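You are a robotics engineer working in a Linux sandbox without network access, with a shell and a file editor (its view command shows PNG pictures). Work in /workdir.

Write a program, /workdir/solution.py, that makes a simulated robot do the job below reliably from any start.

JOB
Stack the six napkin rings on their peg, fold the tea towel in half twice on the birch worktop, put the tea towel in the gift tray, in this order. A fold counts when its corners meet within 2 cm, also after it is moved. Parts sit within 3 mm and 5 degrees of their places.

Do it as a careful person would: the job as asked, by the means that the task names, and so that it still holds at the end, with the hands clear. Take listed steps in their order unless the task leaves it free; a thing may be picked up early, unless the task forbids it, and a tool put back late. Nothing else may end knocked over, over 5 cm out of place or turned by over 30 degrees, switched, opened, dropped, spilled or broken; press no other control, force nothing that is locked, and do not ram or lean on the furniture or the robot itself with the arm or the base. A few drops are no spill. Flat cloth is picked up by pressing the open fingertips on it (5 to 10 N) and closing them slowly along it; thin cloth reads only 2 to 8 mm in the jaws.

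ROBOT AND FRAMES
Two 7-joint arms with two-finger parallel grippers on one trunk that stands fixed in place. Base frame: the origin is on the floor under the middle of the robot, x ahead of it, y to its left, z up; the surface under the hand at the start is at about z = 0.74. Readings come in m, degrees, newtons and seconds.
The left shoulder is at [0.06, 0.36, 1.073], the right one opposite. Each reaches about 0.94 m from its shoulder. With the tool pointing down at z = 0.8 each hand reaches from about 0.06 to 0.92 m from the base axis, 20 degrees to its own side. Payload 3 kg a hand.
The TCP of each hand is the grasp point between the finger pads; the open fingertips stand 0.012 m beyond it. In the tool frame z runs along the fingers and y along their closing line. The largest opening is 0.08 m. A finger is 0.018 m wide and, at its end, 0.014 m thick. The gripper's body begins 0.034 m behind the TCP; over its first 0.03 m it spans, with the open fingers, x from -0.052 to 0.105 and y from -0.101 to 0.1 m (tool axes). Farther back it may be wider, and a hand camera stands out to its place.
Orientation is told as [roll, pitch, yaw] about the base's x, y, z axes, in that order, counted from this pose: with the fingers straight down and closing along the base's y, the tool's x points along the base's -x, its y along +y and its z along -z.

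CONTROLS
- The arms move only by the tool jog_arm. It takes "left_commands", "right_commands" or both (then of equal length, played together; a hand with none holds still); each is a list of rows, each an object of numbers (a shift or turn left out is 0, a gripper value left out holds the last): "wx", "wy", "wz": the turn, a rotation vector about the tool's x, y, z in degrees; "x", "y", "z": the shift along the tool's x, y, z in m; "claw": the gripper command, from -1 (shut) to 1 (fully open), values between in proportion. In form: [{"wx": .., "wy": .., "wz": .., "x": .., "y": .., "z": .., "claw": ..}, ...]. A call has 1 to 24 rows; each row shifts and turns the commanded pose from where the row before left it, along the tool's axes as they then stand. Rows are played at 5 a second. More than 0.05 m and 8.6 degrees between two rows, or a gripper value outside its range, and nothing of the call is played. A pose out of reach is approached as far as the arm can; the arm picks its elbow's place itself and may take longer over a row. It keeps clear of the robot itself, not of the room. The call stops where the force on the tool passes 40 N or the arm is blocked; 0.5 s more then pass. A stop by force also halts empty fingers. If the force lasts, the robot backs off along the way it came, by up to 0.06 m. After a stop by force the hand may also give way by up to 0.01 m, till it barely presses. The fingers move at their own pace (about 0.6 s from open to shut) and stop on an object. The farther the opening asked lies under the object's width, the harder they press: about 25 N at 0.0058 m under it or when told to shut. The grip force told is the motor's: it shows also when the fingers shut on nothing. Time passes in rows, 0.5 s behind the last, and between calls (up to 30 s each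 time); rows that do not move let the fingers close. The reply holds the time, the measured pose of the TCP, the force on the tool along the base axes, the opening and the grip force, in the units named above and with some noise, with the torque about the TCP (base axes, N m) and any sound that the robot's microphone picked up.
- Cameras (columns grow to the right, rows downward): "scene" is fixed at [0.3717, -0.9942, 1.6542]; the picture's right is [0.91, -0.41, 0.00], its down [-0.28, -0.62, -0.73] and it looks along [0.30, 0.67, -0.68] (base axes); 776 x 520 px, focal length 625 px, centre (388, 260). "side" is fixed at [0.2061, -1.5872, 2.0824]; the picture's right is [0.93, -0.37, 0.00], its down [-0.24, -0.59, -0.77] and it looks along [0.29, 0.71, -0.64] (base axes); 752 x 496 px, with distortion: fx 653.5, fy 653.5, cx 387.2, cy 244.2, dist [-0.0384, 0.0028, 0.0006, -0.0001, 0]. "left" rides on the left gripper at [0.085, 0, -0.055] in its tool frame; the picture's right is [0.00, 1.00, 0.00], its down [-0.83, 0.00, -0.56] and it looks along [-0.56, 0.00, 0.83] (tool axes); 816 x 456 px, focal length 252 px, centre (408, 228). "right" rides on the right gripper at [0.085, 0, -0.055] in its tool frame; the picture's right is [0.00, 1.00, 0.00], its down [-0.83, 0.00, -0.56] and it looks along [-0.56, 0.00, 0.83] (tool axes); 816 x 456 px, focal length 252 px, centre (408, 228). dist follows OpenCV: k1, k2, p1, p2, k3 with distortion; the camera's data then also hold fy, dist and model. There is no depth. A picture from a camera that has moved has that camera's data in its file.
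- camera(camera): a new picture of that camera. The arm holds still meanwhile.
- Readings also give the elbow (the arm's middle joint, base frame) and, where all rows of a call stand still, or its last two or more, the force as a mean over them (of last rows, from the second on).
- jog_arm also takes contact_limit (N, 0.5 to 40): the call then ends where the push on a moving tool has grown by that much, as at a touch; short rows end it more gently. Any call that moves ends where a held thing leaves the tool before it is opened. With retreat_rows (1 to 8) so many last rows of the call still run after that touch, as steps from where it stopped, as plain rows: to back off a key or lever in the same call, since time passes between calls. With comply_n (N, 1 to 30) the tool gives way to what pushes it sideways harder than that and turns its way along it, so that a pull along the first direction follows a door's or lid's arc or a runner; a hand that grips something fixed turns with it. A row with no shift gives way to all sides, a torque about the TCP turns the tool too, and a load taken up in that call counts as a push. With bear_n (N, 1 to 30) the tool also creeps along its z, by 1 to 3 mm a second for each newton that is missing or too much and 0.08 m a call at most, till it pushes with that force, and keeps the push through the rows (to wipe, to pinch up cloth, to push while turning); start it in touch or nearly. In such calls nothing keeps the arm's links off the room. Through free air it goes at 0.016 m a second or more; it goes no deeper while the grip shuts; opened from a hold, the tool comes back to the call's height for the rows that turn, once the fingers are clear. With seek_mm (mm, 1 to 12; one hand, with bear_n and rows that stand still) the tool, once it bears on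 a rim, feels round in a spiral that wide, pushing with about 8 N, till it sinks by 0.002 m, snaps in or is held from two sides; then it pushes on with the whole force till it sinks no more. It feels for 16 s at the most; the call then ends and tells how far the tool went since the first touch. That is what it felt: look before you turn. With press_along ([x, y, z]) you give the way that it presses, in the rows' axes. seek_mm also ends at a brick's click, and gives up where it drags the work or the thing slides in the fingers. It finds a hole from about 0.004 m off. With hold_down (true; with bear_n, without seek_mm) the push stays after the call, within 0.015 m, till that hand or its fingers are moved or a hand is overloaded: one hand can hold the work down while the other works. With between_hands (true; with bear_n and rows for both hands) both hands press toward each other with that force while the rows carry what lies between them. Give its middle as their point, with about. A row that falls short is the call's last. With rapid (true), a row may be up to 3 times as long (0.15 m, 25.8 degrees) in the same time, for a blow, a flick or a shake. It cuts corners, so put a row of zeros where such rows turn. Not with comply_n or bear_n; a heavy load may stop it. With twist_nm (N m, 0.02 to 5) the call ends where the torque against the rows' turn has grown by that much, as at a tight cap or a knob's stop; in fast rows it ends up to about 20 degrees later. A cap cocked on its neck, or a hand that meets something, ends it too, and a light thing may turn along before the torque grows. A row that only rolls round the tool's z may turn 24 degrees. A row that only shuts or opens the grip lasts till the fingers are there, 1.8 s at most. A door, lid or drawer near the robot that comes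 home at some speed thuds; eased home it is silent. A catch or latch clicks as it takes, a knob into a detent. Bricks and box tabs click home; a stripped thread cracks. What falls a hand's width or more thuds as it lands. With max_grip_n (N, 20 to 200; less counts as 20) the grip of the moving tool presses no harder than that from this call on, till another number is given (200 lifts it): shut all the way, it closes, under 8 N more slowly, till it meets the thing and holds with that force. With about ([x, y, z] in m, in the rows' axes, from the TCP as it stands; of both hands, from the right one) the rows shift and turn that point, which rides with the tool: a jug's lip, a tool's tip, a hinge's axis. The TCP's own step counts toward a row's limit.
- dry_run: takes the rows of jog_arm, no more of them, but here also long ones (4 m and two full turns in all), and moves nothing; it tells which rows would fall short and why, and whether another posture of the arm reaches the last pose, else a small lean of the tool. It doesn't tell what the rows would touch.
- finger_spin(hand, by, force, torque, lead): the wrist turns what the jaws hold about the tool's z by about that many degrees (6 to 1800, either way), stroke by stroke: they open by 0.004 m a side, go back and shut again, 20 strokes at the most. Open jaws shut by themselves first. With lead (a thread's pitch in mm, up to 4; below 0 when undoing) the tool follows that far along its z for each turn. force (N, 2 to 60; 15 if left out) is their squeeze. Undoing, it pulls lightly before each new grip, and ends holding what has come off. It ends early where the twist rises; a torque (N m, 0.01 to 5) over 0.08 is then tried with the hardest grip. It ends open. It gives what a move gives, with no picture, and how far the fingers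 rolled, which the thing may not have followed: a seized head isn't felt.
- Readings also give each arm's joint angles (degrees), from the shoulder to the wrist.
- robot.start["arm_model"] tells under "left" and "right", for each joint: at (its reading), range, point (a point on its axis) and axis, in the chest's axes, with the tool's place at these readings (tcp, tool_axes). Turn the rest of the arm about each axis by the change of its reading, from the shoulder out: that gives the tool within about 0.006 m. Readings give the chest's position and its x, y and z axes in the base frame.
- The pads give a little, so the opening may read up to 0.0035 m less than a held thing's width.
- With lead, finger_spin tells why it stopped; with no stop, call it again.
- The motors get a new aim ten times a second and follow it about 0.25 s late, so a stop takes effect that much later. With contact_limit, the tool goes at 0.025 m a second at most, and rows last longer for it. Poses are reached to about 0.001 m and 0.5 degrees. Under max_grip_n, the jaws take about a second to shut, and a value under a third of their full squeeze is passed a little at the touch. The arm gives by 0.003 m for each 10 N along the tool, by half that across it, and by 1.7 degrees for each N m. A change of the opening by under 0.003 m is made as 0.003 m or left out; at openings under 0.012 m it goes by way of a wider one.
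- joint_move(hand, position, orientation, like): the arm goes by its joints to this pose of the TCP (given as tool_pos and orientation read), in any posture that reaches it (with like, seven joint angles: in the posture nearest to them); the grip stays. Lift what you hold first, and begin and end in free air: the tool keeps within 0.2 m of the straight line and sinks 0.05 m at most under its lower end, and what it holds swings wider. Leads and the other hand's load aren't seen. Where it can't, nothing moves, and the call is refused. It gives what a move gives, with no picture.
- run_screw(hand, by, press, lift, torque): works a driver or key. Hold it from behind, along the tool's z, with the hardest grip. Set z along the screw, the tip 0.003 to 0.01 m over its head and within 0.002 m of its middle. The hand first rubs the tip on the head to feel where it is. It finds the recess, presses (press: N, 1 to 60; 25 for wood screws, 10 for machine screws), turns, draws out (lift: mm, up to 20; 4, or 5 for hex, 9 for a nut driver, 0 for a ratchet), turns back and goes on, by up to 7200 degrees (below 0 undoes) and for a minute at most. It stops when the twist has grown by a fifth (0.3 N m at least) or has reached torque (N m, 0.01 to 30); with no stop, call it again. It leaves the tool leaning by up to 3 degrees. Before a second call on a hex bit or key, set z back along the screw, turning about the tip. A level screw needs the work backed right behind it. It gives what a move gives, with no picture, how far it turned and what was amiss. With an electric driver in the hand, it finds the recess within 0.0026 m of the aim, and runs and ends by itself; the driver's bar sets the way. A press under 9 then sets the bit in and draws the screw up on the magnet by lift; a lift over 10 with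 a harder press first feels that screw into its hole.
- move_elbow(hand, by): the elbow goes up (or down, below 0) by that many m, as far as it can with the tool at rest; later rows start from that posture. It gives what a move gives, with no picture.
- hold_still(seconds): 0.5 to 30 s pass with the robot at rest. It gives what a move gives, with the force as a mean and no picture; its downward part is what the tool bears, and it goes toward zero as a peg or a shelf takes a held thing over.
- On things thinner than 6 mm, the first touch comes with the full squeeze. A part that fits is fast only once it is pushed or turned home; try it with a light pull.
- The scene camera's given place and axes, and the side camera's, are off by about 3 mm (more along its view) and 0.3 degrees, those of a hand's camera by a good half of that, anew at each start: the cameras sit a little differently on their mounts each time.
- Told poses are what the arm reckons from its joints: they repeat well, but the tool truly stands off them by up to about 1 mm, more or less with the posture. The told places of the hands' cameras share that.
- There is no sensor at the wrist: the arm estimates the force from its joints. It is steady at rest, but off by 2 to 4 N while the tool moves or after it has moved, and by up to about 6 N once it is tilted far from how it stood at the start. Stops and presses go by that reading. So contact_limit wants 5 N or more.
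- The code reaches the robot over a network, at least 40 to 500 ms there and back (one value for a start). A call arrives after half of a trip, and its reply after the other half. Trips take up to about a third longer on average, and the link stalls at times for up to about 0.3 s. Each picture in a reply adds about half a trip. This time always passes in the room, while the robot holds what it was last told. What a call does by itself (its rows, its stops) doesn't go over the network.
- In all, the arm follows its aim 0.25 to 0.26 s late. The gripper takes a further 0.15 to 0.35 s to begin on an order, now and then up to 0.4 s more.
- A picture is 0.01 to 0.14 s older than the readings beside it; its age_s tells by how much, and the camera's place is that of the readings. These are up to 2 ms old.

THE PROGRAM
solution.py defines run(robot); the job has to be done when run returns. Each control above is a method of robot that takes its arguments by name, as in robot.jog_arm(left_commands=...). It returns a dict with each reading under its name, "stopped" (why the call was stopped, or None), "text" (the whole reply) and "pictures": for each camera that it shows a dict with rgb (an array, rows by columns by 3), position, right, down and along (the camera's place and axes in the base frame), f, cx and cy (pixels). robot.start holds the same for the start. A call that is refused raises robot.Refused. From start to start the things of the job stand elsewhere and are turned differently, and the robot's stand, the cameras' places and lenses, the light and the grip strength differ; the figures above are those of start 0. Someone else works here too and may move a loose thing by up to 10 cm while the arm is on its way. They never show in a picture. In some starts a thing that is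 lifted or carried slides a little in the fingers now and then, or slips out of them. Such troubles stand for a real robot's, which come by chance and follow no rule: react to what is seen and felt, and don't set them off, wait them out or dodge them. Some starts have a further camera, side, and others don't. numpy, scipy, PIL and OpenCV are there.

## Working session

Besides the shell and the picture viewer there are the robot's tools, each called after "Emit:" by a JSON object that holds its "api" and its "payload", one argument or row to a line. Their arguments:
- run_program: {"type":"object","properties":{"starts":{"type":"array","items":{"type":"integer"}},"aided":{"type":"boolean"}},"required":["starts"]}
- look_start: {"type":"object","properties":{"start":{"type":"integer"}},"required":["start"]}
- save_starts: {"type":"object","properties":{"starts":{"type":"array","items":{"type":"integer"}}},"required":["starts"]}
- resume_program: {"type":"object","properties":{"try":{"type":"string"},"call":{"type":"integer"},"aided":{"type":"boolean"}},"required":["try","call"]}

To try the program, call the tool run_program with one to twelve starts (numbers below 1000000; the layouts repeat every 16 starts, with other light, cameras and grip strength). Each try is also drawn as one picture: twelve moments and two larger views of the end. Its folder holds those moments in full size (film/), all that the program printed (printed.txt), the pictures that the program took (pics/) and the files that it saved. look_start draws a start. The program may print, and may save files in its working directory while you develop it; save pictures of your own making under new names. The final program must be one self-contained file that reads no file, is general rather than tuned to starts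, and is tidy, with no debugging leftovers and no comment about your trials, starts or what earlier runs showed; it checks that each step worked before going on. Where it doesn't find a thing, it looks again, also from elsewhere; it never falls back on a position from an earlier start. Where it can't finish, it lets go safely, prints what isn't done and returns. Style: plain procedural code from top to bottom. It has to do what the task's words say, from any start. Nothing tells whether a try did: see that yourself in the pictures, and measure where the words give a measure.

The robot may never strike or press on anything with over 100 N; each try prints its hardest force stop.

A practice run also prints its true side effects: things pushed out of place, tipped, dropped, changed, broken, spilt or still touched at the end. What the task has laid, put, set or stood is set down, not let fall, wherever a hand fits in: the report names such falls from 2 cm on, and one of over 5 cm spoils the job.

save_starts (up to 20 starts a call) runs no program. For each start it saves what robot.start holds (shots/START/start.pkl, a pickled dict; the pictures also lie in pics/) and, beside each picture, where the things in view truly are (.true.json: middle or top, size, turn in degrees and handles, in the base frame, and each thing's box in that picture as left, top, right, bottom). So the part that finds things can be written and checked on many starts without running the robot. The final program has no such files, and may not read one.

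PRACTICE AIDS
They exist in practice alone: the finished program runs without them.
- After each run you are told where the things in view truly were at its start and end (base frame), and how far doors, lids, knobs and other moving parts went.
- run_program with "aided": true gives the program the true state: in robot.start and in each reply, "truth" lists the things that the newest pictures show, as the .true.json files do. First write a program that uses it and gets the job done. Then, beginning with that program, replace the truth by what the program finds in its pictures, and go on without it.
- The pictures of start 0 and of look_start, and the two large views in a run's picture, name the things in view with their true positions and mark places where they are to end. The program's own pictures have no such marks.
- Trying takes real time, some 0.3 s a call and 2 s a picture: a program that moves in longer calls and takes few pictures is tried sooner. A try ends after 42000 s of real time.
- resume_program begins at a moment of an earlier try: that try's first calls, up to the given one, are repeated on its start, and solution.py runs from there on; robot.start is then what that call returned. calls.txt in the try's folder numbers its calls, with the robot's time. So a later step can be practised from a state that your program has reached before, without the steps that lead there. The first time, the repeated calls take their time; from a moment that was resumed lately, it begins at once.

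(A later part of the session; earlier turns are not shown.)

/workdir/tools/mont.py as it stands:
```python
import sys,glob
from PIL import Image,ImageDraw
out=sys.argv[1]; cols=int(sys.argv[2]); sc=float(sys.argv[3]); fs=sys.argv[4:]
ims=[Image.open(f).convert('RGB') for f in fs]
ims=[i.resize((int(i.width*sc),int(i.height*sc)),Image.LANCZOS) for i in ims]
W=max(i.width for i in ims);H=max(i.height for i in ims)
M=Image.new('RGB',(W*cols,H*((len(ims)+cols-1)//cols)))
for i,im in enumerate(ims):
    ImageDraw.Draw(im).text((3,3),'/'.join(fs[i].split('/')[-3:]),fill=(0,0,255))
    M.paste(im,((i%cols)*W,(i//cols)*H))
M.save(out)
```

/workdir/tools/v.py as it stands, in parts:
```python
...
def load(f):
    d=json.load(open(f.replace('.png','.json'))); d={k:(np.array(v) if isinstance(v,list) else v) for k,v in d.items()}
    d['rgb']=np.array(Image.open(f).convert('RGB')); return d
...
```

```bash
cd /workdir; cat > tools/p5.py <<'E'
import re,glob,sys,ast,numpy as np
def parse(l):
    m=re.search(r'(\w+) across (\[.*?\]) along (\[.*?\]) z (\[.*?\]) d (\[.*?\]) w (\[.*?\])',l)
    return m and (m[1],*[np.array(ast.literal_eval(m[i])) for i in range(2,7)])
rows=[];lays=[]
for d in sorted(glob.glob('runs/%s_*'%sys.argv[1])):
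    L=open(d+'/dbg.txt').read().splitlines(); j=0; f1=[l for l in L if 'true' in l][-1]
    print(d[-3:],'fold1',f1.split('true')[1], [l[:150] for l in L if 'STOP' in l or 'Error' in l])
    for l in L:
        if 'TEST' in l: cfg=l.split('TEST')[1]; j+=1; zz=''
        if '   z ' in l: zz=l.split(' z ')[1]
        p=parse(l)
        if not p: continue
        if p[0]=='press': a=p
        if p[0]=='pinch': b=p; rows.append((cfg,d[-3:],j,'before',np.abs(a[1]).tolist(),'draw',(np.abs(a[1])-np.abs(p[1])).tolist(),'along',(p[2]-a[2]).tolist(),'w',p[5].tolist(),zz))
        if p[0]=='hang': lays.append((d[-3:],'hang',cfg,'pinch',np.abs(b[1]).tolist(),b[2].tolist(),'hang',p[1].tolist(),p[2].tolist(),p[3].tolist(),p[5].tolist()))
        if p[0].startswith('lay'): lays.append(('   ',p[0],(-p[1]-np.abs(b[1])).tolist(),'along',(p[2]-b[2]).tolist(),'z',p[3].tolist(),'d',p[4].tolist()))
for r in sorted(rows): print(*r)
for r in lays: print(*r)
E
python3 tools/p5.py 021 | sed 's/, /,/g'
```

```text
202 fold1  [[704,130,743],[367,130,741],[365,125,741],[703,123,741]] top 0.754 d [337,338,7,5,339,336] []
206 fold1  [[709,105,741],[372,99,741],[340,77,741],[674,119,741]] top 0.764 d [337,337,38,39,370,303] []
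218 fold1  [[710,106,741],[381,107,742],[347,99,741],[671,102,741]] top 0.758 d [329,324,39,35,363,290] []
222 fold1  [[723,108,742],[387,127,741],[368,121,741],[705,114,741]] top 0.761 d [337,337,19,20,355,318] []
234 fold1  [[720,110,742],[384,125,742],[369,120,741],[705,111,741]] top 0.76 d [336,336,15,16,351,321] []
238 fold1  [[706,108,743],[378,115,741],[358,104,741],[695,117,741]] top 0.761 d [328,337,14,23,348,317] ['[77 t=174] STOP jog_arm {} stopped in row 18 (left hand): the arm was blocked (arm near the other arm); the commanded pose is now the measured one [0.']
250 fold1  [[708,102,748],[374,113,742],[386,139,741],[669,51,741]] top 0.764 d [334,296,65,29,324,301] []
254 fold1  [[719,104,741],[383,121,743],[350,125,741],[687,138,741]] top 0.761 d [336,337,47,33,370,304] []
266 fold1  [[705,127,743],[368,130,741],[366,122,741],[704,120,741]] top 0.754 d [337,338,7,8,339,336] []
270 fold1  [[704,129,743],[367,130,741],[364,120,741],[701,119,741]] top 0.756 d [337,337,11,10,340,334] ["[57 t=113] STOP jog_arm {'bear_n': 12} stopped in row 5 (right hand): the held thing left the tool; the commanded pose is now the measured one [0.5351"]
282 fold1  [[712,292,741],[375,299,741],[364,-123,741],[701,-129,741]] top 0.762 d [337,337,421,422,542,538] ["[31 t=57] STOP jog_arm {'bear_n': 7} stopped in row 5 (left hand): the held thing left the tool; the commanded pose is now the measured one [0.6756,0",'[79 t=165] STOP jog_arm {} stopped in row 3 (right hand): the force on the tool passed its limit at 62 N (the readings are from after the stop); the c']
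286 fold1  [[722,104,742],[386,131,742],[371,119,741],[692,95,741]] top 0.763 d [337,322,31,19,351,308] []
 (0.045,10,0.006,'both',0.025,0.027) 206 1 before [185,151,185,151] draw [21,16,6,8] along [8,1,-7,2] w [2.0,6.0] [np.float64(0.7544),np.float64(0.7545)] [8.2,9.5]
 (0.045,10,0.006,'both',0.025,0.027) 266 2 before [165,165,169,166] draw [14,23,23,14] along [1,4,4,3] w [6.0,4.0] [np.float64(0.7548),np.float64(0.7545)] [9.4,10.3]
 (0.045,12,0.006,'both',0.025,0.027) 218 1 before [181,148,181,142] draw [15,15,8,8] along [3,3,-5,1] w [6.6,7.3] [np.float64(0.7534),np.float64(0.754)] [12.5,10.8]
 (0.045,12,0.006,'both',0.025,0.027) 270 2 before [166,164,168,168] draw [12,20,17,15] along [7,4,2,9] w [12.2,15.1] [np.float64(0.7546),np.float64(0.7541)] [11.5,13.1]
 (0.045,7,0.006,'both',0.025,0.027) 202 1 before [169,167,169,167] draw [19,16,7,7] along [1,1,-4,-1] w [4.4,4.8] [np.float64(0.7553),np.float64(0.7541)] [6.8,6.9]
 (0.045,7,0.006,'both',0.025,0.027) 254 2 before [181,150,184,150] draw [16,17,4,4] along [3,4,-2,-2] w [3.0,5.6] [np.float64(0.7548),np.float64(0.7545)] [7.2,7.4]
 (0.045,9,0.006,'both',0.006,0.012) 238 2 before [167,162,172,165] draw [16,18,20,13] along [5,6,9,-1] w [6.5,8.3] [np.float64(0.7544),np.float64(0.7545)] [9.7,7.7]
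 (0.045,9,0.006,'both',0.006,0.012) 282 1 before [171,166,169,167] draw [-1,0,20,18] along [-2,-5,-3,-7] w [6.8,6.1] [np.float64(0.7539),np.float64(0.754)] [9.2,9.4]
 (0.045,9,0.006,0.04,0.025,0.015) 206 2 before [174,146,183,154] draw [11,11,7,8] along [0,-2,-8,-3] w [2.2,8.3] 
 (0.045,9,0.006,0.04,0.025,0.015) 250 1 before [173,159,151,142] draw [18,16,8,4] along [2,-2,-6,-1] w [5.6,8.3] 
 (0.08,10,0.006,'both',0.025,0.027) 206 3 before [174,147,182,153] draw [27,37,34,31] along [-4,2,1,-2] w [7.3,4.3] [np.float64(0.7544),np.float64(0.7542)] [8.6,9.4]
 (0.08,10,0.006,'both',0.025,0.027) 234 1 before [175,160,175,160] draw [36,38,33,35] along [0,4,2,2] w [7.3,5.1] [np.float64(0.7545),np.float64(0.7541)] [10.8,9.3]
 (0.08,10,0.006,'both',0.025,0.027) 254 3 before [172,142,185,151] draw [36,34,35,35] along [2,3,5,1] w [4.3,4.0] [np.float64(0.7547),np.float64(0.7542)] [8.2,9.1]
 (0.08,10,0.006,'both',0.025,0.027) 286 2 before [175,153,171,148] draw [27,41,35,27] along [-3,1,-1,-1] w [4.8,4.2] [np.float64(0.7545),np.float64(0.7537)] [8.0,10.6]
 (0.08,12,0.006,'both',0.025,0.027) 202 2 before [158,159,171,166] draw [27,34,36,32] along [-2,2,1,-1] w [7.7,7.3] [np.float64(0.7551),np.float64(0.754)] [9.7,11.4]
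 (0.08,12,0.006,'both',0.025,0.027) 218 3 before [183,145,181,141] draw [34,38,35,33] along [1,4,3,0] w [6.6,6.6] [np.float64(0.7535),np.float64(0.754)] [13.5,12.5]
 (0.08,12,0.006,'both',0.025,0.027) 238 1 before [171,157,176,161] draw [36,30,37,29] along [1,0,4,-2] w [7.2,6.5] [np.float64(0.7543),np.float64(0.7545)] [11.5,11.6]
 (0.08,12,0.006,'both',0.025,0.027) 266 3 before [164,164,167,164] draw [32,35,33,29] along [-1,0,-1,-1] w [7.2,7.0] [np.float64(0.7547),np.float64(0.7542)] [10.2,13.4]
 (0.08,7,0.006,'both',0.025,0.027) 202 3 before [162,160,170,164] draw [29,34,35,29] along [-1,1,0,-2] w [7.3,6.2] [np.float64(0.7553),np.float64(0.7541)] [6.7,6.2]
 (0.08,7,0.006,'both',0.025,0.027) 222 1 before [175,160,178,157] draw [36,35,31,14] along [6,5,2,-3] w [7.1,3.7] [np.float64(0.7546),np.float64(0.7544)] [5.8,6.8]
 (0.08,7,0.006,'both',0.025,0.027) 250 3 before [164,156,150,138] draw [32,33,33,26] along [1,-1,2,1] w [6.6,6.6] [np.float64(0.7543),np.float64(0.7542)] [6.7,6.8]
 (0.08,7,0.006,'both',0.025,0.027) 282 2 before [173,165,163,160] draw [0,0,33,35] along [-6,-11,0,0] w [6.5,6.8] [np.float64(0.7537),np.float64(0.7542)] [5.6,6.4]
 (0.08,9,0.004,'both',0.025,0.027) 234 2 before [172,156,175,158] draw [31,35,34,32] along [-1,2,1,0] w [7.0,3.8] [np.float64(0.7548),np.float64(0.7544)] [8.1,8.1]
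 (0.08,9,0.004,'both',0.025,0.027) 238 3 before [166,163,170,166] draw [33,38,36,31] along [1,1,1,-1] w [5.8,4.0] [np.float64(0.7542),np.float64(0.7544)] [9.9,8.6]
 (0.08,9,0.004,'both',0.025,0.027) 270 1 before [169,168,171,166] draw [37,37,37,32] along [1,1,2,1] w [6.5,4.9] [np.float64(0.7547),np.float64(0.7541)] [7.4,10.1]
 (0.08,9,0.004,'both',0.025,0.027) 286 3 before [175,153,173,148] draw [29,41,38,27] along [-1,4,1,-2] w [4.8,3.8] [np.float64(0.7545),np.float64(0.7537)] [9.2,9.6]
 (0.08,9,0.006,'both',0.006,0.012) 234 3 before [172,156,176,156] draw [33,33,32,32] along [1,1,-1,1] w [6.7,8.1] [np.float64(0.7548),np.float64(0.7543)] [9.3,7.8]
 (0.08,9,0.006,'both',0.006,0.012) 250 2 before [161,155,150,144] draw [37,33,34,31] along [17,0,1,14] w [7.0,5.2] [np.float64(0.7546),np.float64(0.7533)] [8.3,9.2]
 (0.08,9,0.006,'both',0.006,0.012) 282 3 before [169,168,167,164] draw [-2,2,37,35] along [-11,-13,-1,-1] w [6.5,6.8] [np.float64(0.7536),np.float64(0.7539)] [7.8,8.3]
 (0.08,9,0.006,'both',0.006,0.012) 286 1 before [178,158,173,149] draw [38,36,33,34] along [8,3,1,5] w [8.0,3.2] [np.float64(0.7546),np.float64(0.7535)] [9.0,8.7]
 (0.08,9,0.006,0.06,0.025,0.015) 218 2 before [179,143,179,143] draw [26,31,30,31] along [-7,-4,-6,-5] w [6.6,1.8] 
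 (0.08,9,0.006,0.06,0.025,0.015) 222 3 before [165,152,173,161] draw [18,26,25,23] along [-9,-7,-7,-8] w [11.8,8.1] 
 (0.08,9,0.006,0.06,0.025,0.015) 254 1 before [185,151,184,153] draw [33,38,35,32] along [-4,-6,-8,-3] w [6.6,3.3] 
 (0.08,9,0.006,0.06,0.025,0.015) 270 3 before [167,161,168,166] draw [29,23,24,25] along [-5,-11,-11,-7] w [4.4,4.7] 
 (0.08,9,0.012,'both',0.025,0.027) 222 2 before [161,151,172,163] draw [21,41,38,26] along [-8,6,5,-5] w [4.7,3.7] [np.float64(0.7546),np.float64(0.7541)] [8.6,10.6]
 (0.08,9,0.012,'both',0.025,0.027) 266 1 before [169,168,169,167] draw [36,37,35,32] along [2,1,1,1] w [6.4,7.6] [np.float64(0.7544),np.float64(0.7543)] [9.6,9.2]
202 hang  (0.08,7,0.006,'both',0.025,0.027) pinch [133,126,135,135] [29,29,20,20] hang [10,-11,-6,0] [23,19,6,13] [27,35,27,20] [7.0,6.2]
    lay0 [-12,0,-3,-1] along [-6,-5,-7,-10] z [1,5,3,2] d [7,3,19,13,16,16]
    lay1 [-9,2,0,2] along [-4,-5,-9,-7] z [1,4,4,2] d [5,4,18,15,18,14]
    lay2 [-27,-13,-13,-14] along [-4,-1,-6,-5] z [1,4,3,1] d [8,2,18,17,19,16]
206 hang  (0.08,10,0.006,'both',0.025,0.027) pinch [147,110,148,122] [18,41,14,29] hang [12,-12,-10,-1] [10,41,13,21] [11,53,9,33] [7.0,3.5]
    lay1 [-9,-5,-2,-2] along [-10,4,-1,-8] z [1,1,1,3] d [49,28,22,52,10,28]
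    lay2 [-18,-14,-7,-13] along [-3,7,6,-2] z [1,1,1,3] d [47,33,23,54,13,25]
    lay3 [-23,-21,-12,-18] along [11,18,19,11] z [1,1,1,3] d [46,32,23,53,12,24]
218 hang  (0.08,12,0.006,'both',0.025,0.027) pinch [149,107,146,108] [27,37,20,25] hang [17,-14,-4,-2] [21,36,6,15] [9,50,10,43] [6.6,3.5]
    lay2 [-26,-13,-11,-6] along [5,12,-5,2] z [1,8,1,13] d [35,37,25,53,20,24]
    lay3 [-31,-19,-15,-11] along [12,17,3,8] z [1,8,1,13] d [35,38,25,54,21,23]
    lay0 [-13,-1,-5,-5] along [-4,5,-12,-5] z [1,9,1,8] d [36,41,34,49,16,22]
222 hang  (0.08,9,0.006,0.06,0.025,0.015) pinch [147,126,148,138] [17,24,13,17] hang [2,-15,-12,-12] [12,25,5,8] [9,36,11,20] [11.8,4.3]
    lay3 [0,5,5,5] along [-7,2,-7,-6] z [1,2,4,3] d [23,11,5,29,8,19]
    lay0 [-4,3,2,-1] along [-8,3,-8,-6] z [1,2,4,3] d [22,14,6,30,9,18]
    lay1 [-4,5,5,4] along [-7,4,-7,-6] z [1,3,4,3] d [21,12,2,31,11,20]
234 hang  (0.08,9,0.006,'both',0.006,0.012) pinch [139,123,144,124] [6,12,-1,8] hang [-2,-16,-13,-12] [2,12,-10,-1] [23,36,9,35] [6.2,7.8]
    lay0 [-16,2,2,-6] along [-8,2,-12,-9] z [1,1,1,3] d [16,31,5,34,26,17]
    lay1 [-15,3,7,-3] along [-12,5,-8,-12] z [1,1,1,2] d [23,31,4,36,27,22]
    lay2 [-47,-14,-8,-15] along [-4,5,-12,-3] z [1,3,1,5] d [23,33,18,40,47,12]
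238 hang  (0.08,9,0.004,'both',0.025,0.027) pinch [133,125,134,135] [27,24,21,24] hang [4,-12,-8,-1] [20,23,23,16] [24,34,23,18] [5.8,3.6]
    lay1 [-12,3,3,1] along [-9,-3,0,-13] z [1,5,2,1] d [9,9,17,9,16,14]
    lay2 [-21,-8,-8,-8] along [-4,0,2,-9] z [1,6,3,2] d [7,8,17,10,14,14]
    lay3 [-25,-13,-13,-13] along [6,10,12,2] z [1,6,3,2] d [6,7,16,10,13,14]
250 hang  (0.08,7,0.006,'both',0.025,0.027) pinch [132,123,117,112] [54,12,39,-3] hang [15,-2,-3,-16] [53,13,32,29] [32,35,38,14] [6.3,5.1]
    lay2 [-25,-6,-4,27] along [4,9,1,56] z [1,5,5,6] d [38,29,32,19,19,38]
    lay3 [-30,-9,-9,22] along [10,14,7,64] z [1,5,5,6] d [40,29,32,21,20,40]
    lay0 [-17,2,4,38] along [-1,4,-4,48] z [1,5,5,5] d [39,31,36,19,20,38]
254 hang  (0.08,10,0.006,'both',0.025,0.027) pinch [136,108,150,116] [14,32,28,41] hang [17,-17,-4,7] [9,33,27,35] [24,55,8,34] [4.0,3.6]
    lay3 [-33,1,3,9] along [-6,1,-2,-7] z [1,5,1,1] d [26,30,34,45,53,16]
    lay0 [-38,1,0,1] along [-9,-2,-9,-9] z [1,4,1,1] d [27,36,33,43,54,9]
    lay1 [-7,1,2,5] along [-11,1,-4,-8] z [1,3,1,1] d [36,33,31,44,32,12]
266 hang  (0.08,12,0.006,'both',0.025,0.027) pinch [132,129,134,135] [29,29,20,20] hang [4,-16,-15,-4] [23,16,4,11] [25,32,23,18] [6.6,6.8]
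    lay0 [-19,-3,0,-7] along [-5,-4,-8,-11] z [1,4,1,1] d [13,7,22,15,24,16]
    lay1 [-14,-4,0,-5] along [-7,-3,-6,-8] z [1,5,3,1] d [9,5,16,15,19,15]
    lay2 [-26,-10,-7,-11] along [-2,-3,-6,-7] z [1,4,2,1] d [13,3,23,15,26,14]
270 hang  (0.08,9,0.006,0.06,0.025,0.015) pinch [138,138,144,141] [23,21,9,12] hang [-7,-25,-16,-14] [13,20,1,9] [25,23,12,19] [4.4,4.7]
    lay1 [-16,5,6,-3] along [-8,0,-5,-3] z [1,1,1,1] d [22,13,17,18,30,13]
    lay2 [-27,-1,-1,-15] along [-6,4,-3,1] z [1,1,1,2] d [27,18,16,19,34,16]
    lay3 [-31,-6,-5,-19] along [7,15,11,14] z [1,1,1,2] d [25,18,15,18,34,14]
282 hang  (0.08,9,0.006,'both',0.006,0.012) pinch [171,166,130,129] [214,205,-207,-212] hang [106,-134,2,28] [135,79,-207,-211] [1,1,22,37] [6.1,6.8]
    lay2 [-21,75,-6,-20] along [-100,-194,3,5] z [1,1,1,1] d [138,15,323,244,319,254]
    lay3 [-38,71,2,-13] along [-78,-156,8,10] z [1,1,1,1] d [136,16,339,270,336,279]
    lay0 [-25,56,-4,-19] along [-108,-149,-1,-2] z [1,1,1,1] d [91,17,322,281,315,292]
286 hang  (0.08,9,0.004,'both',0.025,0.027) pinch [146,112,135,121] [31,37,18,18] hang [5,-12,-12,-11] [26,33,2,12] [10,47,15,31] [4.5,3.8]
    lay3 [-15,0,5,0] along [4,4,-8,5] z [1,6,4,12] d [20,25,20,42,27,21]
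    lay0 [-17,-8,-1,-4] along [0,4,-10,2] z [1,3,4,12] d [28,22,20,45,24,27]
    lay1 [-14,-7,0,-3] along [3,5,-10,3] z [1,4,5,12] d [28,22,22,45,26,26]
```

```bash
cd /workdir; for s in 202 206 218 222 234 238 250 254 266 270 286; do echo "== $s"; awk '/see \[336.0, 460/{a=$0; getline; b=$0} /pinch \[/{if(!p){print a; print b; print $0; p=1}}' runs/021_start$s/dbg.txt | cut -c1-130 | sed 's/, /,/g'; done; grep -h STOP runs/021_start2{70,82,38}/dbg.txt | cut -c1-420
```

```text
== 202
[27 t=47] see [336.0,460.0] q0.75 yaw 0.0 [[370,-145],[709,-141],[703,320],[366,314]] sides [339,337,459,461,572,569]
[27 t=47]     true [[703,322,741],[366,315,741],[371,-143,741],[708,-139,741]] top 0.743 d [337,337,461,458,571,56
[31 t=64] pinch [2.9,2.2] [[0.675,0.094,0.595],[0.399,0.092,0.595]] elbow [0.3319,0.2579,1.2231]
== 206
[27 t=36] see [336.0,460.0] q0.73 yaw -3.0 [[374,-285],[712,-293],[723,168],[385,174]] sides [338,338,459,461,572,570
[27 t=36]     true [[722,168,741],[385,173,741],[375,-285,741],[712,-293,741]] top 0.743 d [337,337,461,458,571,56
[31 t=52] pinch [2.0,2.0] [[0.687,-0.057,-1.451],[0.411,-0.05,-1.451]] elbow [0.331,0.192,1.1451]
== 218
[27 t=48] see [336.0,460.0] q0.75 yaw 0.0 [[367,-144],[705,-140],[701,320],[364,315]] sides [338,337,459,460,572,569]
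[27 t=48]     true [[701,320,741],[364,316,741],[367,-144,741],[704,-140,741]] top 0.743 d [337,337,460,460,572,56
[31 t=66] pinch [3.3,2.2] [[0.672,0.095,0.441],[0.396,0.093,0.441]] elbow [0.33,0.256,1.2241]
== 222
[27 t=39] see [336.0,460.0] q0.73 yaw 0.0 [[375,-288],[714,-291],[719,171],[381,172]] sides [339,338,460,462,573,570]
[27 t=39]     true [[718,170,741],[381,171,741],[375,-288,741],[713,-292,741]] top 0.743 d [337,338,462,459,572,57
[31 t=55] pinch [2.8,2.5] [[0.685,-0.054,-0.626],[0.409,-0.051,-0.626]] elbow [0.332,0.196,1.1482]
== 234
[27 t=38] see [336.0,460.0] q0.77 yaw 0.0 [[369,-143],[708,-139],[703,321],[366,317]] sides [339,337,460,460,572,570]
[27 t=38]     true [[705,322,741],[367,319,741],[369,-141,741],[707,-138,741]] top 0.743 d [338,338,460,460,572,57
[31 t=54] pinch [2.7,1.9] [[0.675,0.096,0.483],[0.399,0.094,0.483]] elbow [0.3321,0.259,1.2229]
== 238
[27 t=39] see [336.0,460.0] q0.71 yaw 0.0 [[377,-288],[715,-289],[718,171],[381,173]] sides [338,337,461,460,572,570]
[27 t=39]     true [[717,171,741],[381,173,741],[377,-287,741],[714,-289,741]] top 0.743 d [336,337,460,460,570,57
[31 t=55] pinch [2.5,3.2] [[0.686,-0.053,-0.428],[0.41,-0.051,-0.428]] elbow [0.332,0.195,1.1469]
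== 250
[27 t=41] see [336.0,460.0] q0.75 yaw 0.0 [[369,-143],[707,-139],[701,322],[364,316]] sides [338,337,459,461,571,570]
[27 t=41]     true [[700,323,741],[363,316,741],[370,-142,741],[707,-138,741]] top 0.743 d [337,337,461,458,570,57
[31 t=58] pinch [2.9,2.5] [[0.673,0.097,0.737],[0.397,0.093,0.737]] elbow [0.3299,0.258,1.2251]
== 254
[27 t=36] see [336.0,460.0] q0.73 yaw 0.0 [[376,-288],[716,-292],[721,171],[382,172]] sides [340,339,460,463,574,571]
[27 t=36]     true [[719,170,741],[382,171,741],[376,-288,741],[713,-291,741]] top 0.742 d [337,337,461,459,572,56
[31 t=57] pinch [4.0,2.6] [[0.687,-0.055,-0.7],[0.411,-0.051,-0.7]] elbow [0.3321,0.194,1.147]
== 266
[27 t=42] see [336.0,460.0] q0.78 yaw 0.0 [[371,-145],[709,-140],[703,320],[366,315]] sides [338,337,460,460,572,569]
[27 t=42]     true [[702,323,741],[365,317,741],[371,-143,741],[709,-137,741]] top 0.742 d [337,338,460,460,572,57
[31 t=58] pinch [2.8,2.4] [[0.675,0.095,0.667],[0.399,0.092,0.667]] elbow [0.332,0.2589,1.2221]
== 270
[27 t=38] see [336.0,460.0] q0.71 yaw 0.0 [[374,-283],[713,-290],[722,171],[384,177]] sides [339,337,460,461,572,571]
[27 t=38]     true [[720,174,741],[383,178,741],[374,-282,741],[712,-287,741]] top 0.742 d [337,338,461,460,572,57
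[31 t=56] pinch [2.1,2.1] [[0.686,-0.053,-1.199],[0.41,-0.047,-1.199]] elbow [0.332,0.1948,1.146]
== 286
[27 t=45] see [336.0,460.0] q0.72 yaw 0.0 [[374,-288],[712,-292],[718,169],[380,170]] sides [339,337,458,461,572,569]
[27 t=45]     true [[718,169,741],[381,169,741],[375,-288,741],[713,-293,741]] top 0.743 d [337,338,462,457,571,56
[31 t=58] pinch [2.2,2.2] [[0.684,-0.056,-0.724],[0.408,-0.053,-0.724]] elbow [0.3291,0.1899,1.148]
[57 t=113] STOP jog_arm {'bear_n': 12} stopped in row 5 (right hand): the held thing left the tool; the commanded pose is now the measured one [0.5351, 0.0987, 0.7559] [-0.9, -0.8, 5.1] [0.5348, -0.0752, 0.7544] [1.1, 0.4, 3.1]
[31 t=57] STOP jog_arm {'bear_n': 7} stopped in row 5 (left hand): the held thing left the tool; the commanded pose is now the measured one [0.6756, 0.0962, 0.7543] [0.8, -0.5, 2.0] [0.4009, 0.0953, 0.7542] [0.0, -0.4, 1.2]
[79 t=165] STOP jog_arm {} stopped in row 3 (right hand): the force on the tool passed its limit at 62 N (the readings are from after the stop); the commanded pose is now the measured one [0.6693, -0.0241, 0.7858] [0.4, -1.1, -1.0] [0.5086, -0.1596, 0.7653] [2.2, 1.2, 0.0]
[77 t=174] STOP jog_arm {} stopped in row 18 (left hand): the arm was blocked (arm near the other arm); the commanded pose is now the measured one [0.6592, -0.036, 0.7938] [-2.5, -0.1, -2.6] [0.5089, -0.1261, 0.7955] [2.4, 2.1, -0.9]
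```

```bash
cd /workdir; a=$(ls runs/021_start206/pics/*left.png | sed -n 5p); b=$(ls runs/021_start234/pics/*right.png | sed -n 5p); c=$(ls runs/021_start202/pics/*left.png | tail -4|head -1); d=$(ls runs/021_start202/pics/*left.png | tail -3|head -1);  e=$(ls runs/021_start238/pics/*left.png | tail -3|head -1); f=$(ls runs/021_start266/pics/*left.png | tail -3|head -1); python3 tools/mont.py view/a.png 2 1 $a $b $c $d $e $f
```

```text
(no output)
```

View /workdir/view/a.png

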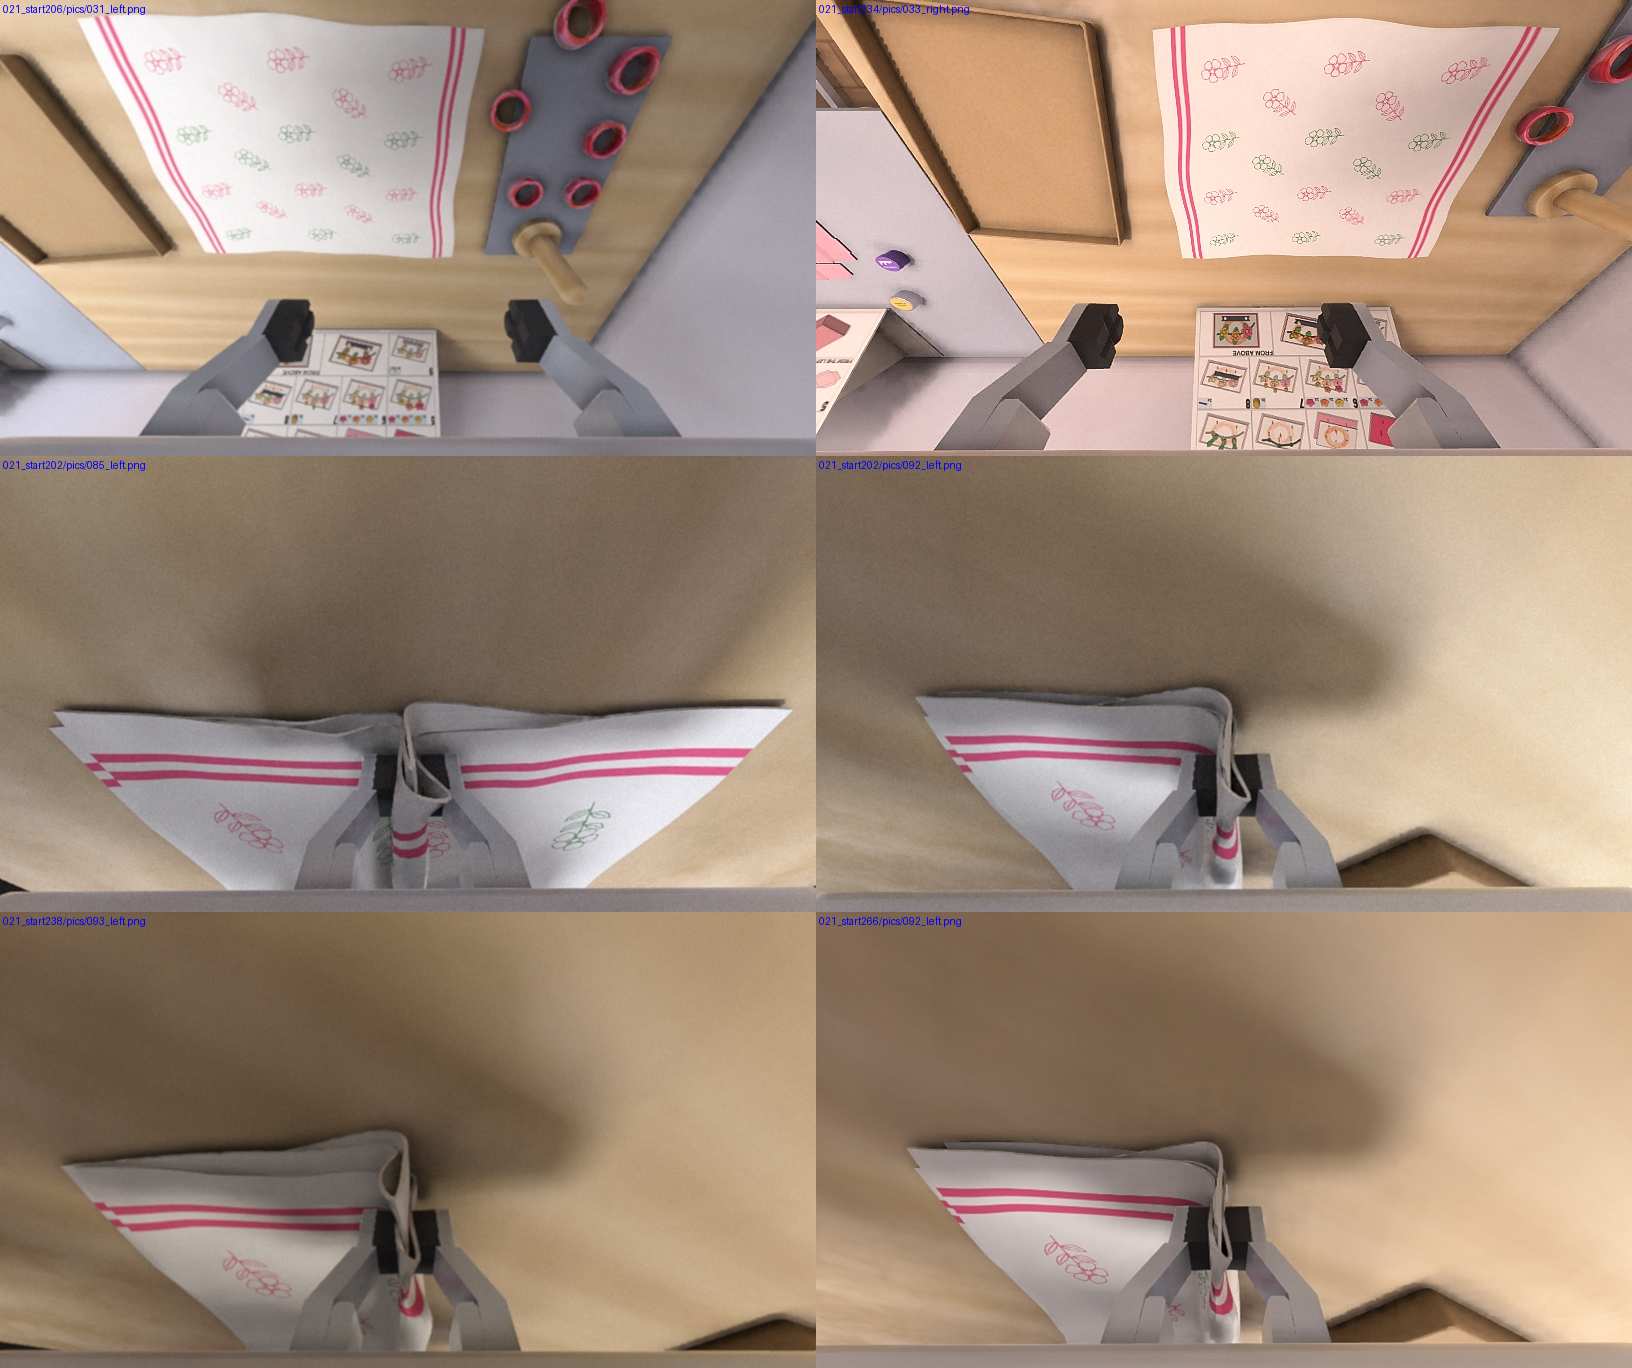

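```bash
cd /workdir; fs=""; for s in 206 218 222 250 254 202; do fs="$fs $(ls runs/021_start$s/pics/*right.png | sed -n 6p)"; done; python3 tools/mont.py view/a.png 2 1 $fs; python3 - <<'E'
import pickle
for s in (206,222,202):
    L=pickle.load(open(f'/workdir/runs/021_start{s}/log.pkl','rb'))
    for n,name,kw,r in L[29:39]:
        if 'left_tool_pos' in r: print(s,n,kw,r['left_tool_pos'],r['right_tool_pos'],r['left_orientation'],r['left_width'],r['right_width'])
E
```

```text
206 30 {'bear_n': 7} [0.6879, -0.0575, 0.7536] [0.4109, -0.0494, 0.7539] [0.0, -0.2, -1.3] 0.042 0.042
206 31 {'bear_n': 7} [0.6876, -0.058, 0.7537] [0.4118, -0.0494, 0.7537] [-0.5, -0.2, -1.4] 0.002 0.002
206 32 {} [0.6864, -0.0573, 0.984] [0.4112, -0.0495, 0.9884] [0.6, 0.2, -1.4] 0.002 0.002
206 33 {} [0.6726, 0.1657, 0.9711] [0.3974, 0.1652, 0.9717] [-0.4, -0.1, 0.0] 0.002 0.002
206 34 {} [0.6733, -0.0563, 0.7914] [0.3963, -0.0562, 0.7903] [-0.4, -0.1, 0.0] 0.002 0.002
206 35 {} [0.6736, -0.0842, 0.769] [0.3966, -0.0834, 0.7673] [-0.1, -0.3, 0.0] 0.002 0.002
206 36 {} [0.6736, -0.084, 0.7687] [0.3956, -0.084, 0.7674] [-0.1, -0.3, 0.0] 0.02 0.02
206 37 {} [0.6735, -0.1096, 0.7997] [0.3968, -0.1098, 0.7999] [-0.1, 0.3, 0.0] 0.02 0.02
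206 38 {} [0.6741, -0.1092, 0.9474] [0.3978, -0.1099, 0.947] [-0.1, 0.3, 0.0] 0.02 0.02
206 39 {} [0.4845, 0.1684, 1.0501] [0.4848, -0.1308, 1.0509] [0.2, -0.2, -0.1] 0.08 0.08
222 30 {'bear_n': 7} [0.6858, -0.0546, 0.7534] [0.4098, -0.0514, 0.7539] [0.0, -0.1, -0.2] 0.0418 0.0418
222 31 {'bear_n': 7} [0.6856, -0.0551, 0.7536] [0.4106, -0.0514, 0.7537] [0.0, -0.3, -0.3] 0.0028 0.0025
222 32 {} [0.6864, -0.0536, 0.9857] [0.4092, -0.052, 0.9877] [-0.1, 0.6, -0.8] 0.0028 0.0025
222 33 {} [0.6727, 0.1662, 0.9721] [0.3966, 0.1645, 0.972] [0.1, -0.3, 0.2] 0.0028 0.0025
222 34 {} [0.6729, -0.0552, 0.7908] [0.3959, -0.0563, 0.7907] [0.1, -0.2, 0.2] 0.0025 0.0025
222 35 {} [0.6738, -0.0824, 0.7678] [0.3965, -0.0838, 0.7676] [0.1, -0.2, 0.2] 0.0025 0.0025
222 36 {} [0.6732, -0.0826, 0.7674] [0.396, -0.084, 0.7678] [0.1, -0.2, 0.2] 0.0195 0.0205
222 37 {} [0.6735, -0.1104, 0.8001] [0.3973, -0.1098, 0.7998] [0.1, -0.2, 0.2] 0.0195 0.0205
222 38 {} [0.674, -0.1096, 0.9474] [0.3975, -0.1103, 0.9474] [0.1, -0.1, 0.2] 0.0195 0.0205
222 39 {} [0.487, 0.1704, 1.0508] [0.4847, -0.1307, 1.0513] [0.1, 0.2, -0.2] 0.08 0.0794
202 30 {'bear_n': 7} [0.6754, 0.094, 0.7545] [0.3991, 0.0926, 0.7533] [0.0, -0.2, 0.4] 0.042 0.042
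202 31 {'bear_n': 7} [0.6756, 0.0938, 0.7545] [0.3996, 0.0924, 0.7534] [-0.4, 0.0, 0.4] 0.0029 0.0022
202 32 {} [0.6746, 0.0933, 0.9862] [0.3988, 0.092, 0.9879] [0.3, 0.0, 0.9] 0.0026 0.0022
202 33 {} [0.6724, 0.0542, 0.8816] [0.396, 0.0545, 0.8812] [-0.1, -0.1, -0.1] 0.0026 0.0022
202 34 {} [0.6721, -0.0832, 0.767] [0.3961, -0.0841, 0.7666] [-0.1, -0.1, -0.1] 0.0026 0.0022
202 35 {} [0.6721, -0.0831, 0.7671] [0.3961, -0.0839, 0.7666] [-0.1, -0.1, -0.1] 0.0196 0.0202
202 36 {} [0.6737, -0.1105, 0.8005] [0.3971, -0.11, 0.7999] [0.2, 0.4, 0.0] 0.0196 0.0202
202 37 {} [0.6739, -0.1103, 0.9481] [0.3968, -0.1098, 0.9473] [0.1, 0.1, -0.1] 0.0196 0.0202
202 38 {} [0.4849, 0.1679, 1.05] [0.4851, -0.1308, 1.051] [-0.2, 0.1, 0.3] 0.0799 0.0796
```

View /workdir/view/a.png

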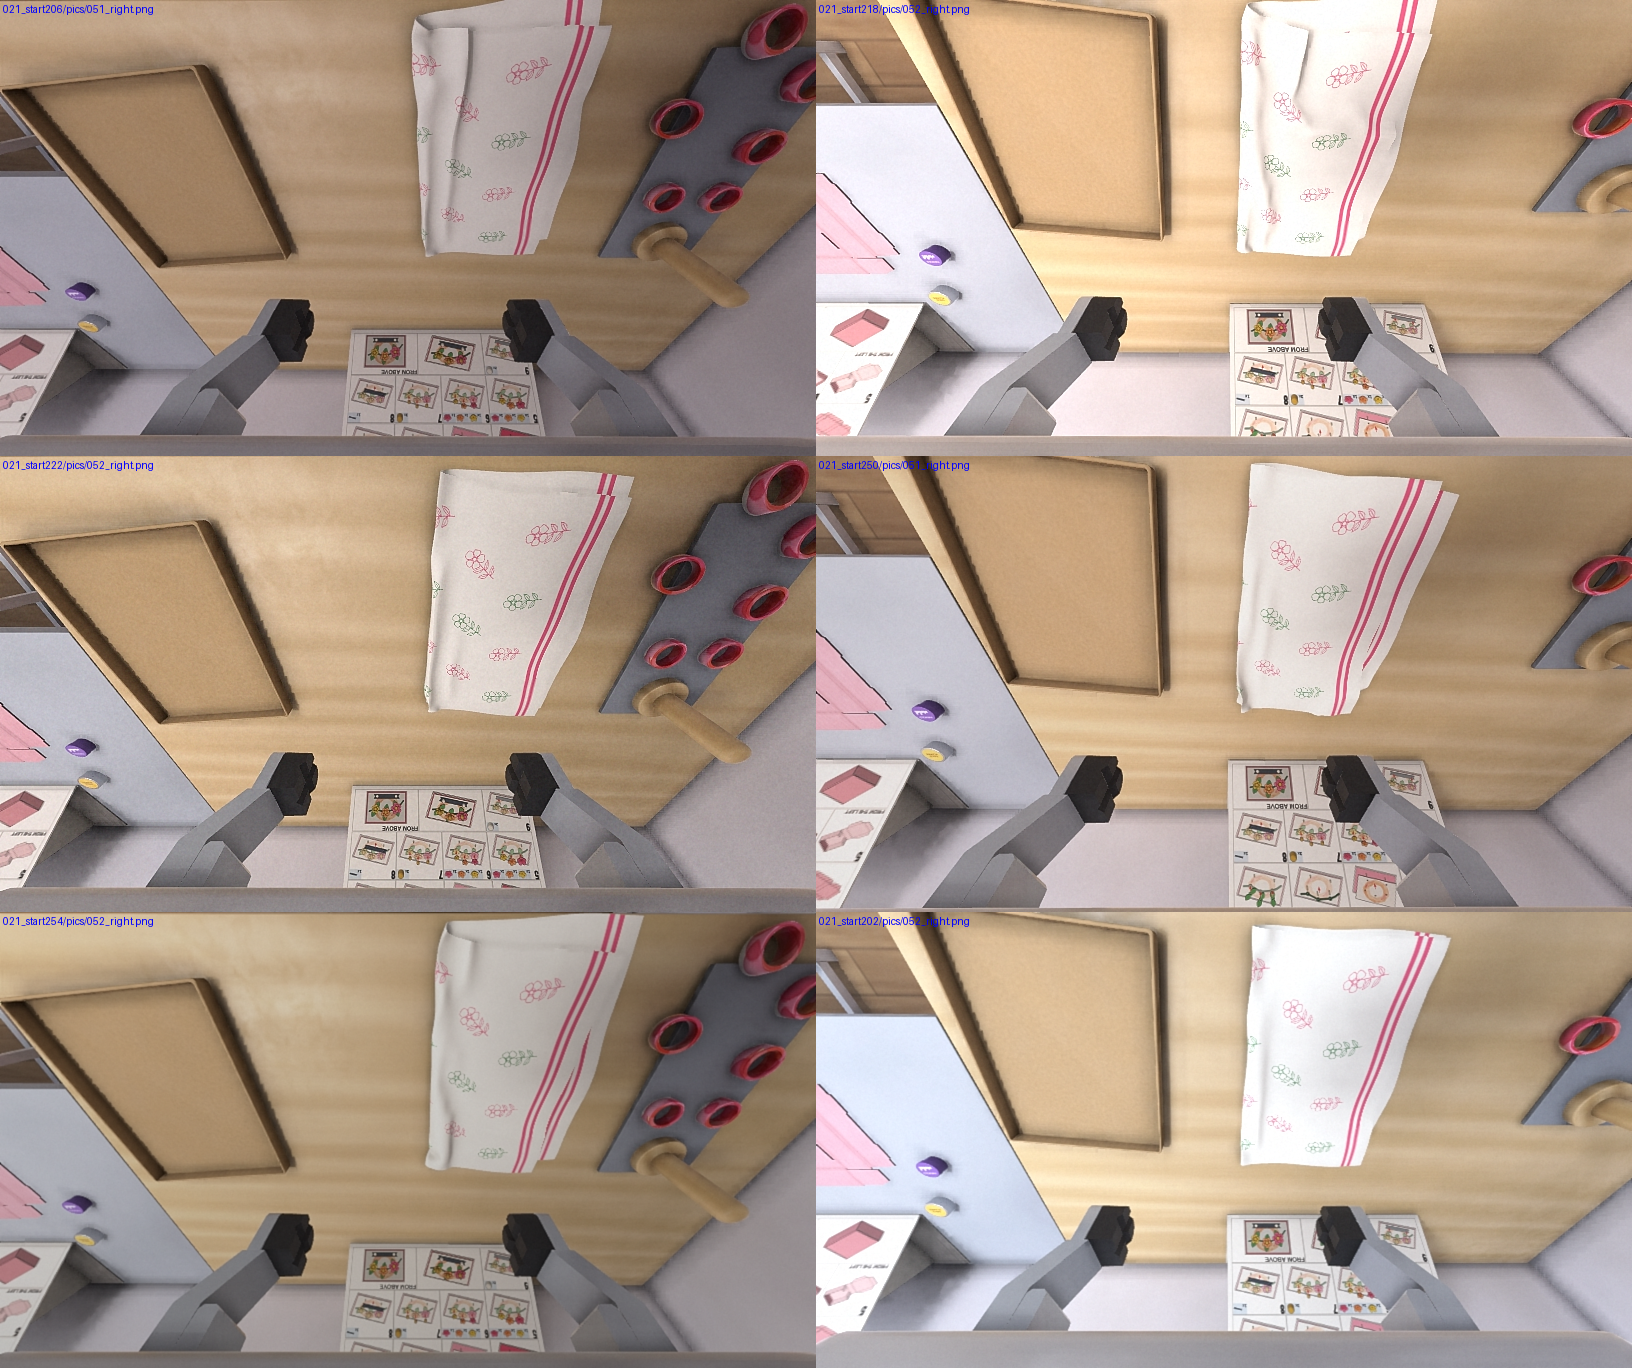

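```bash
cd /workdir; python3 - <<'E'
import pickle
for s,a,b in ((238,72,80),(282,29,33)):
    L=pickle.load(open(f'/workdir/runs/021_start{s}/log.pkl','rb'))
    for n,name,kw,r in L[a:b]:
        if 'left_tool_pos' in r: print(s,n,kw,r['left_tool_pos'],r['right_tool_pos'],r['left_elbow'],r['right_elbow'],r['left_width'],r['right_width'],r['left_grip_force'],r['left_joint angles'])
E
fs=$(ls runs/021_start238/pics/*scene.png | tail -3); python3 tools/mont.py view/a.png 3 0.7 $fs
```

```text
238 73 {} [0.6755, -0.0651, 0.7651] [0.5244, -0.1542, 0.7666] [0.3647, 0.2561, 1.1269] [0.2779, -0.3068, 1.31] 0.0036 0.0036 39.7 [9.4, 69.0, 39.5, 67.8, -44.7, 58.3, -96.4]
238 76 {} [0.5773, 0.1071, 0.9093] [0.4267, 0.0173, 0.9102] [0.2791, 0.3849, 1.3139] [0.176, -0.2861, 1.3689] 0.0036 0.0036 39.7 [-24.4, 32.5, 55.4, 114.8, -36.3, 57.5, -99.0]
238 77 {} [0.6592, -0.036, 0.7938] [0.5089, -0.1261, 0.7955] [0.3319, 0.18, 1.0622] [0.2761, -0.3412, 1.3168] 0.0036 0.0036 39.8 [25.2, 79.8, 35.1, 32.5, -42.3, 97.3, -105.5]
238 80 {} [0.6579, -0.0368, 0.7939] [0.5202, -0.1456, 0.7838] [0.332, 0.179, 1.063] [0.2841, -0.345, 1.3101] 0.0036 0.0036 40.0 [25.3, 79.8, 35.2, 32.5, -42.3, 97.2, -105.4]
282 30 {'bear_n': 7} [0.676, 0.0972, 0.7539] [0.3996, 0.0946, 0.7537] [0.3309, 0.2581, 1.2239] [0.2348, -0.1771, 1.279] 0.0422 0.0422 0.1 [19.4, 47.9, 3.9, 96.5, -5.1, 35.4, 27.1]
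282 31 {'bear_n': 7} [0.6756, 0.0962, 0.7543] [0.4009, 0.0953, 0.7542] [0.3311, 0.257, 1.224] [0.2348, -0.1771, 1.279] 0.0088 0.0116 0.5 [19.7, 47.9, 3.8, 96.3, -5.2, 35.7, 27.4]
282 32 {} [0.675, 0.0971, 0.9903] [0.3988, 0.0934, 0.9898] [0.264, 0.3041, 1.3219] [0.1452, -0.2649, 1.3741] 0.0122 0.0116 0.1 [8.9, 26.2, 16.7, 95.4, -8.4, 59.8, 29.0]
282 33 {} [0.673, 0.0542, 0.8811] [0.3967, 0.0531, 0.882] [0.3269, 0.3279, 1.259] [0.1759, -0.2492, 1.357] 0.0122 0.0116 0.1 [-3.6, 43.0, 36.3, 93.6, -30.1, 53.5, 43.7]
```

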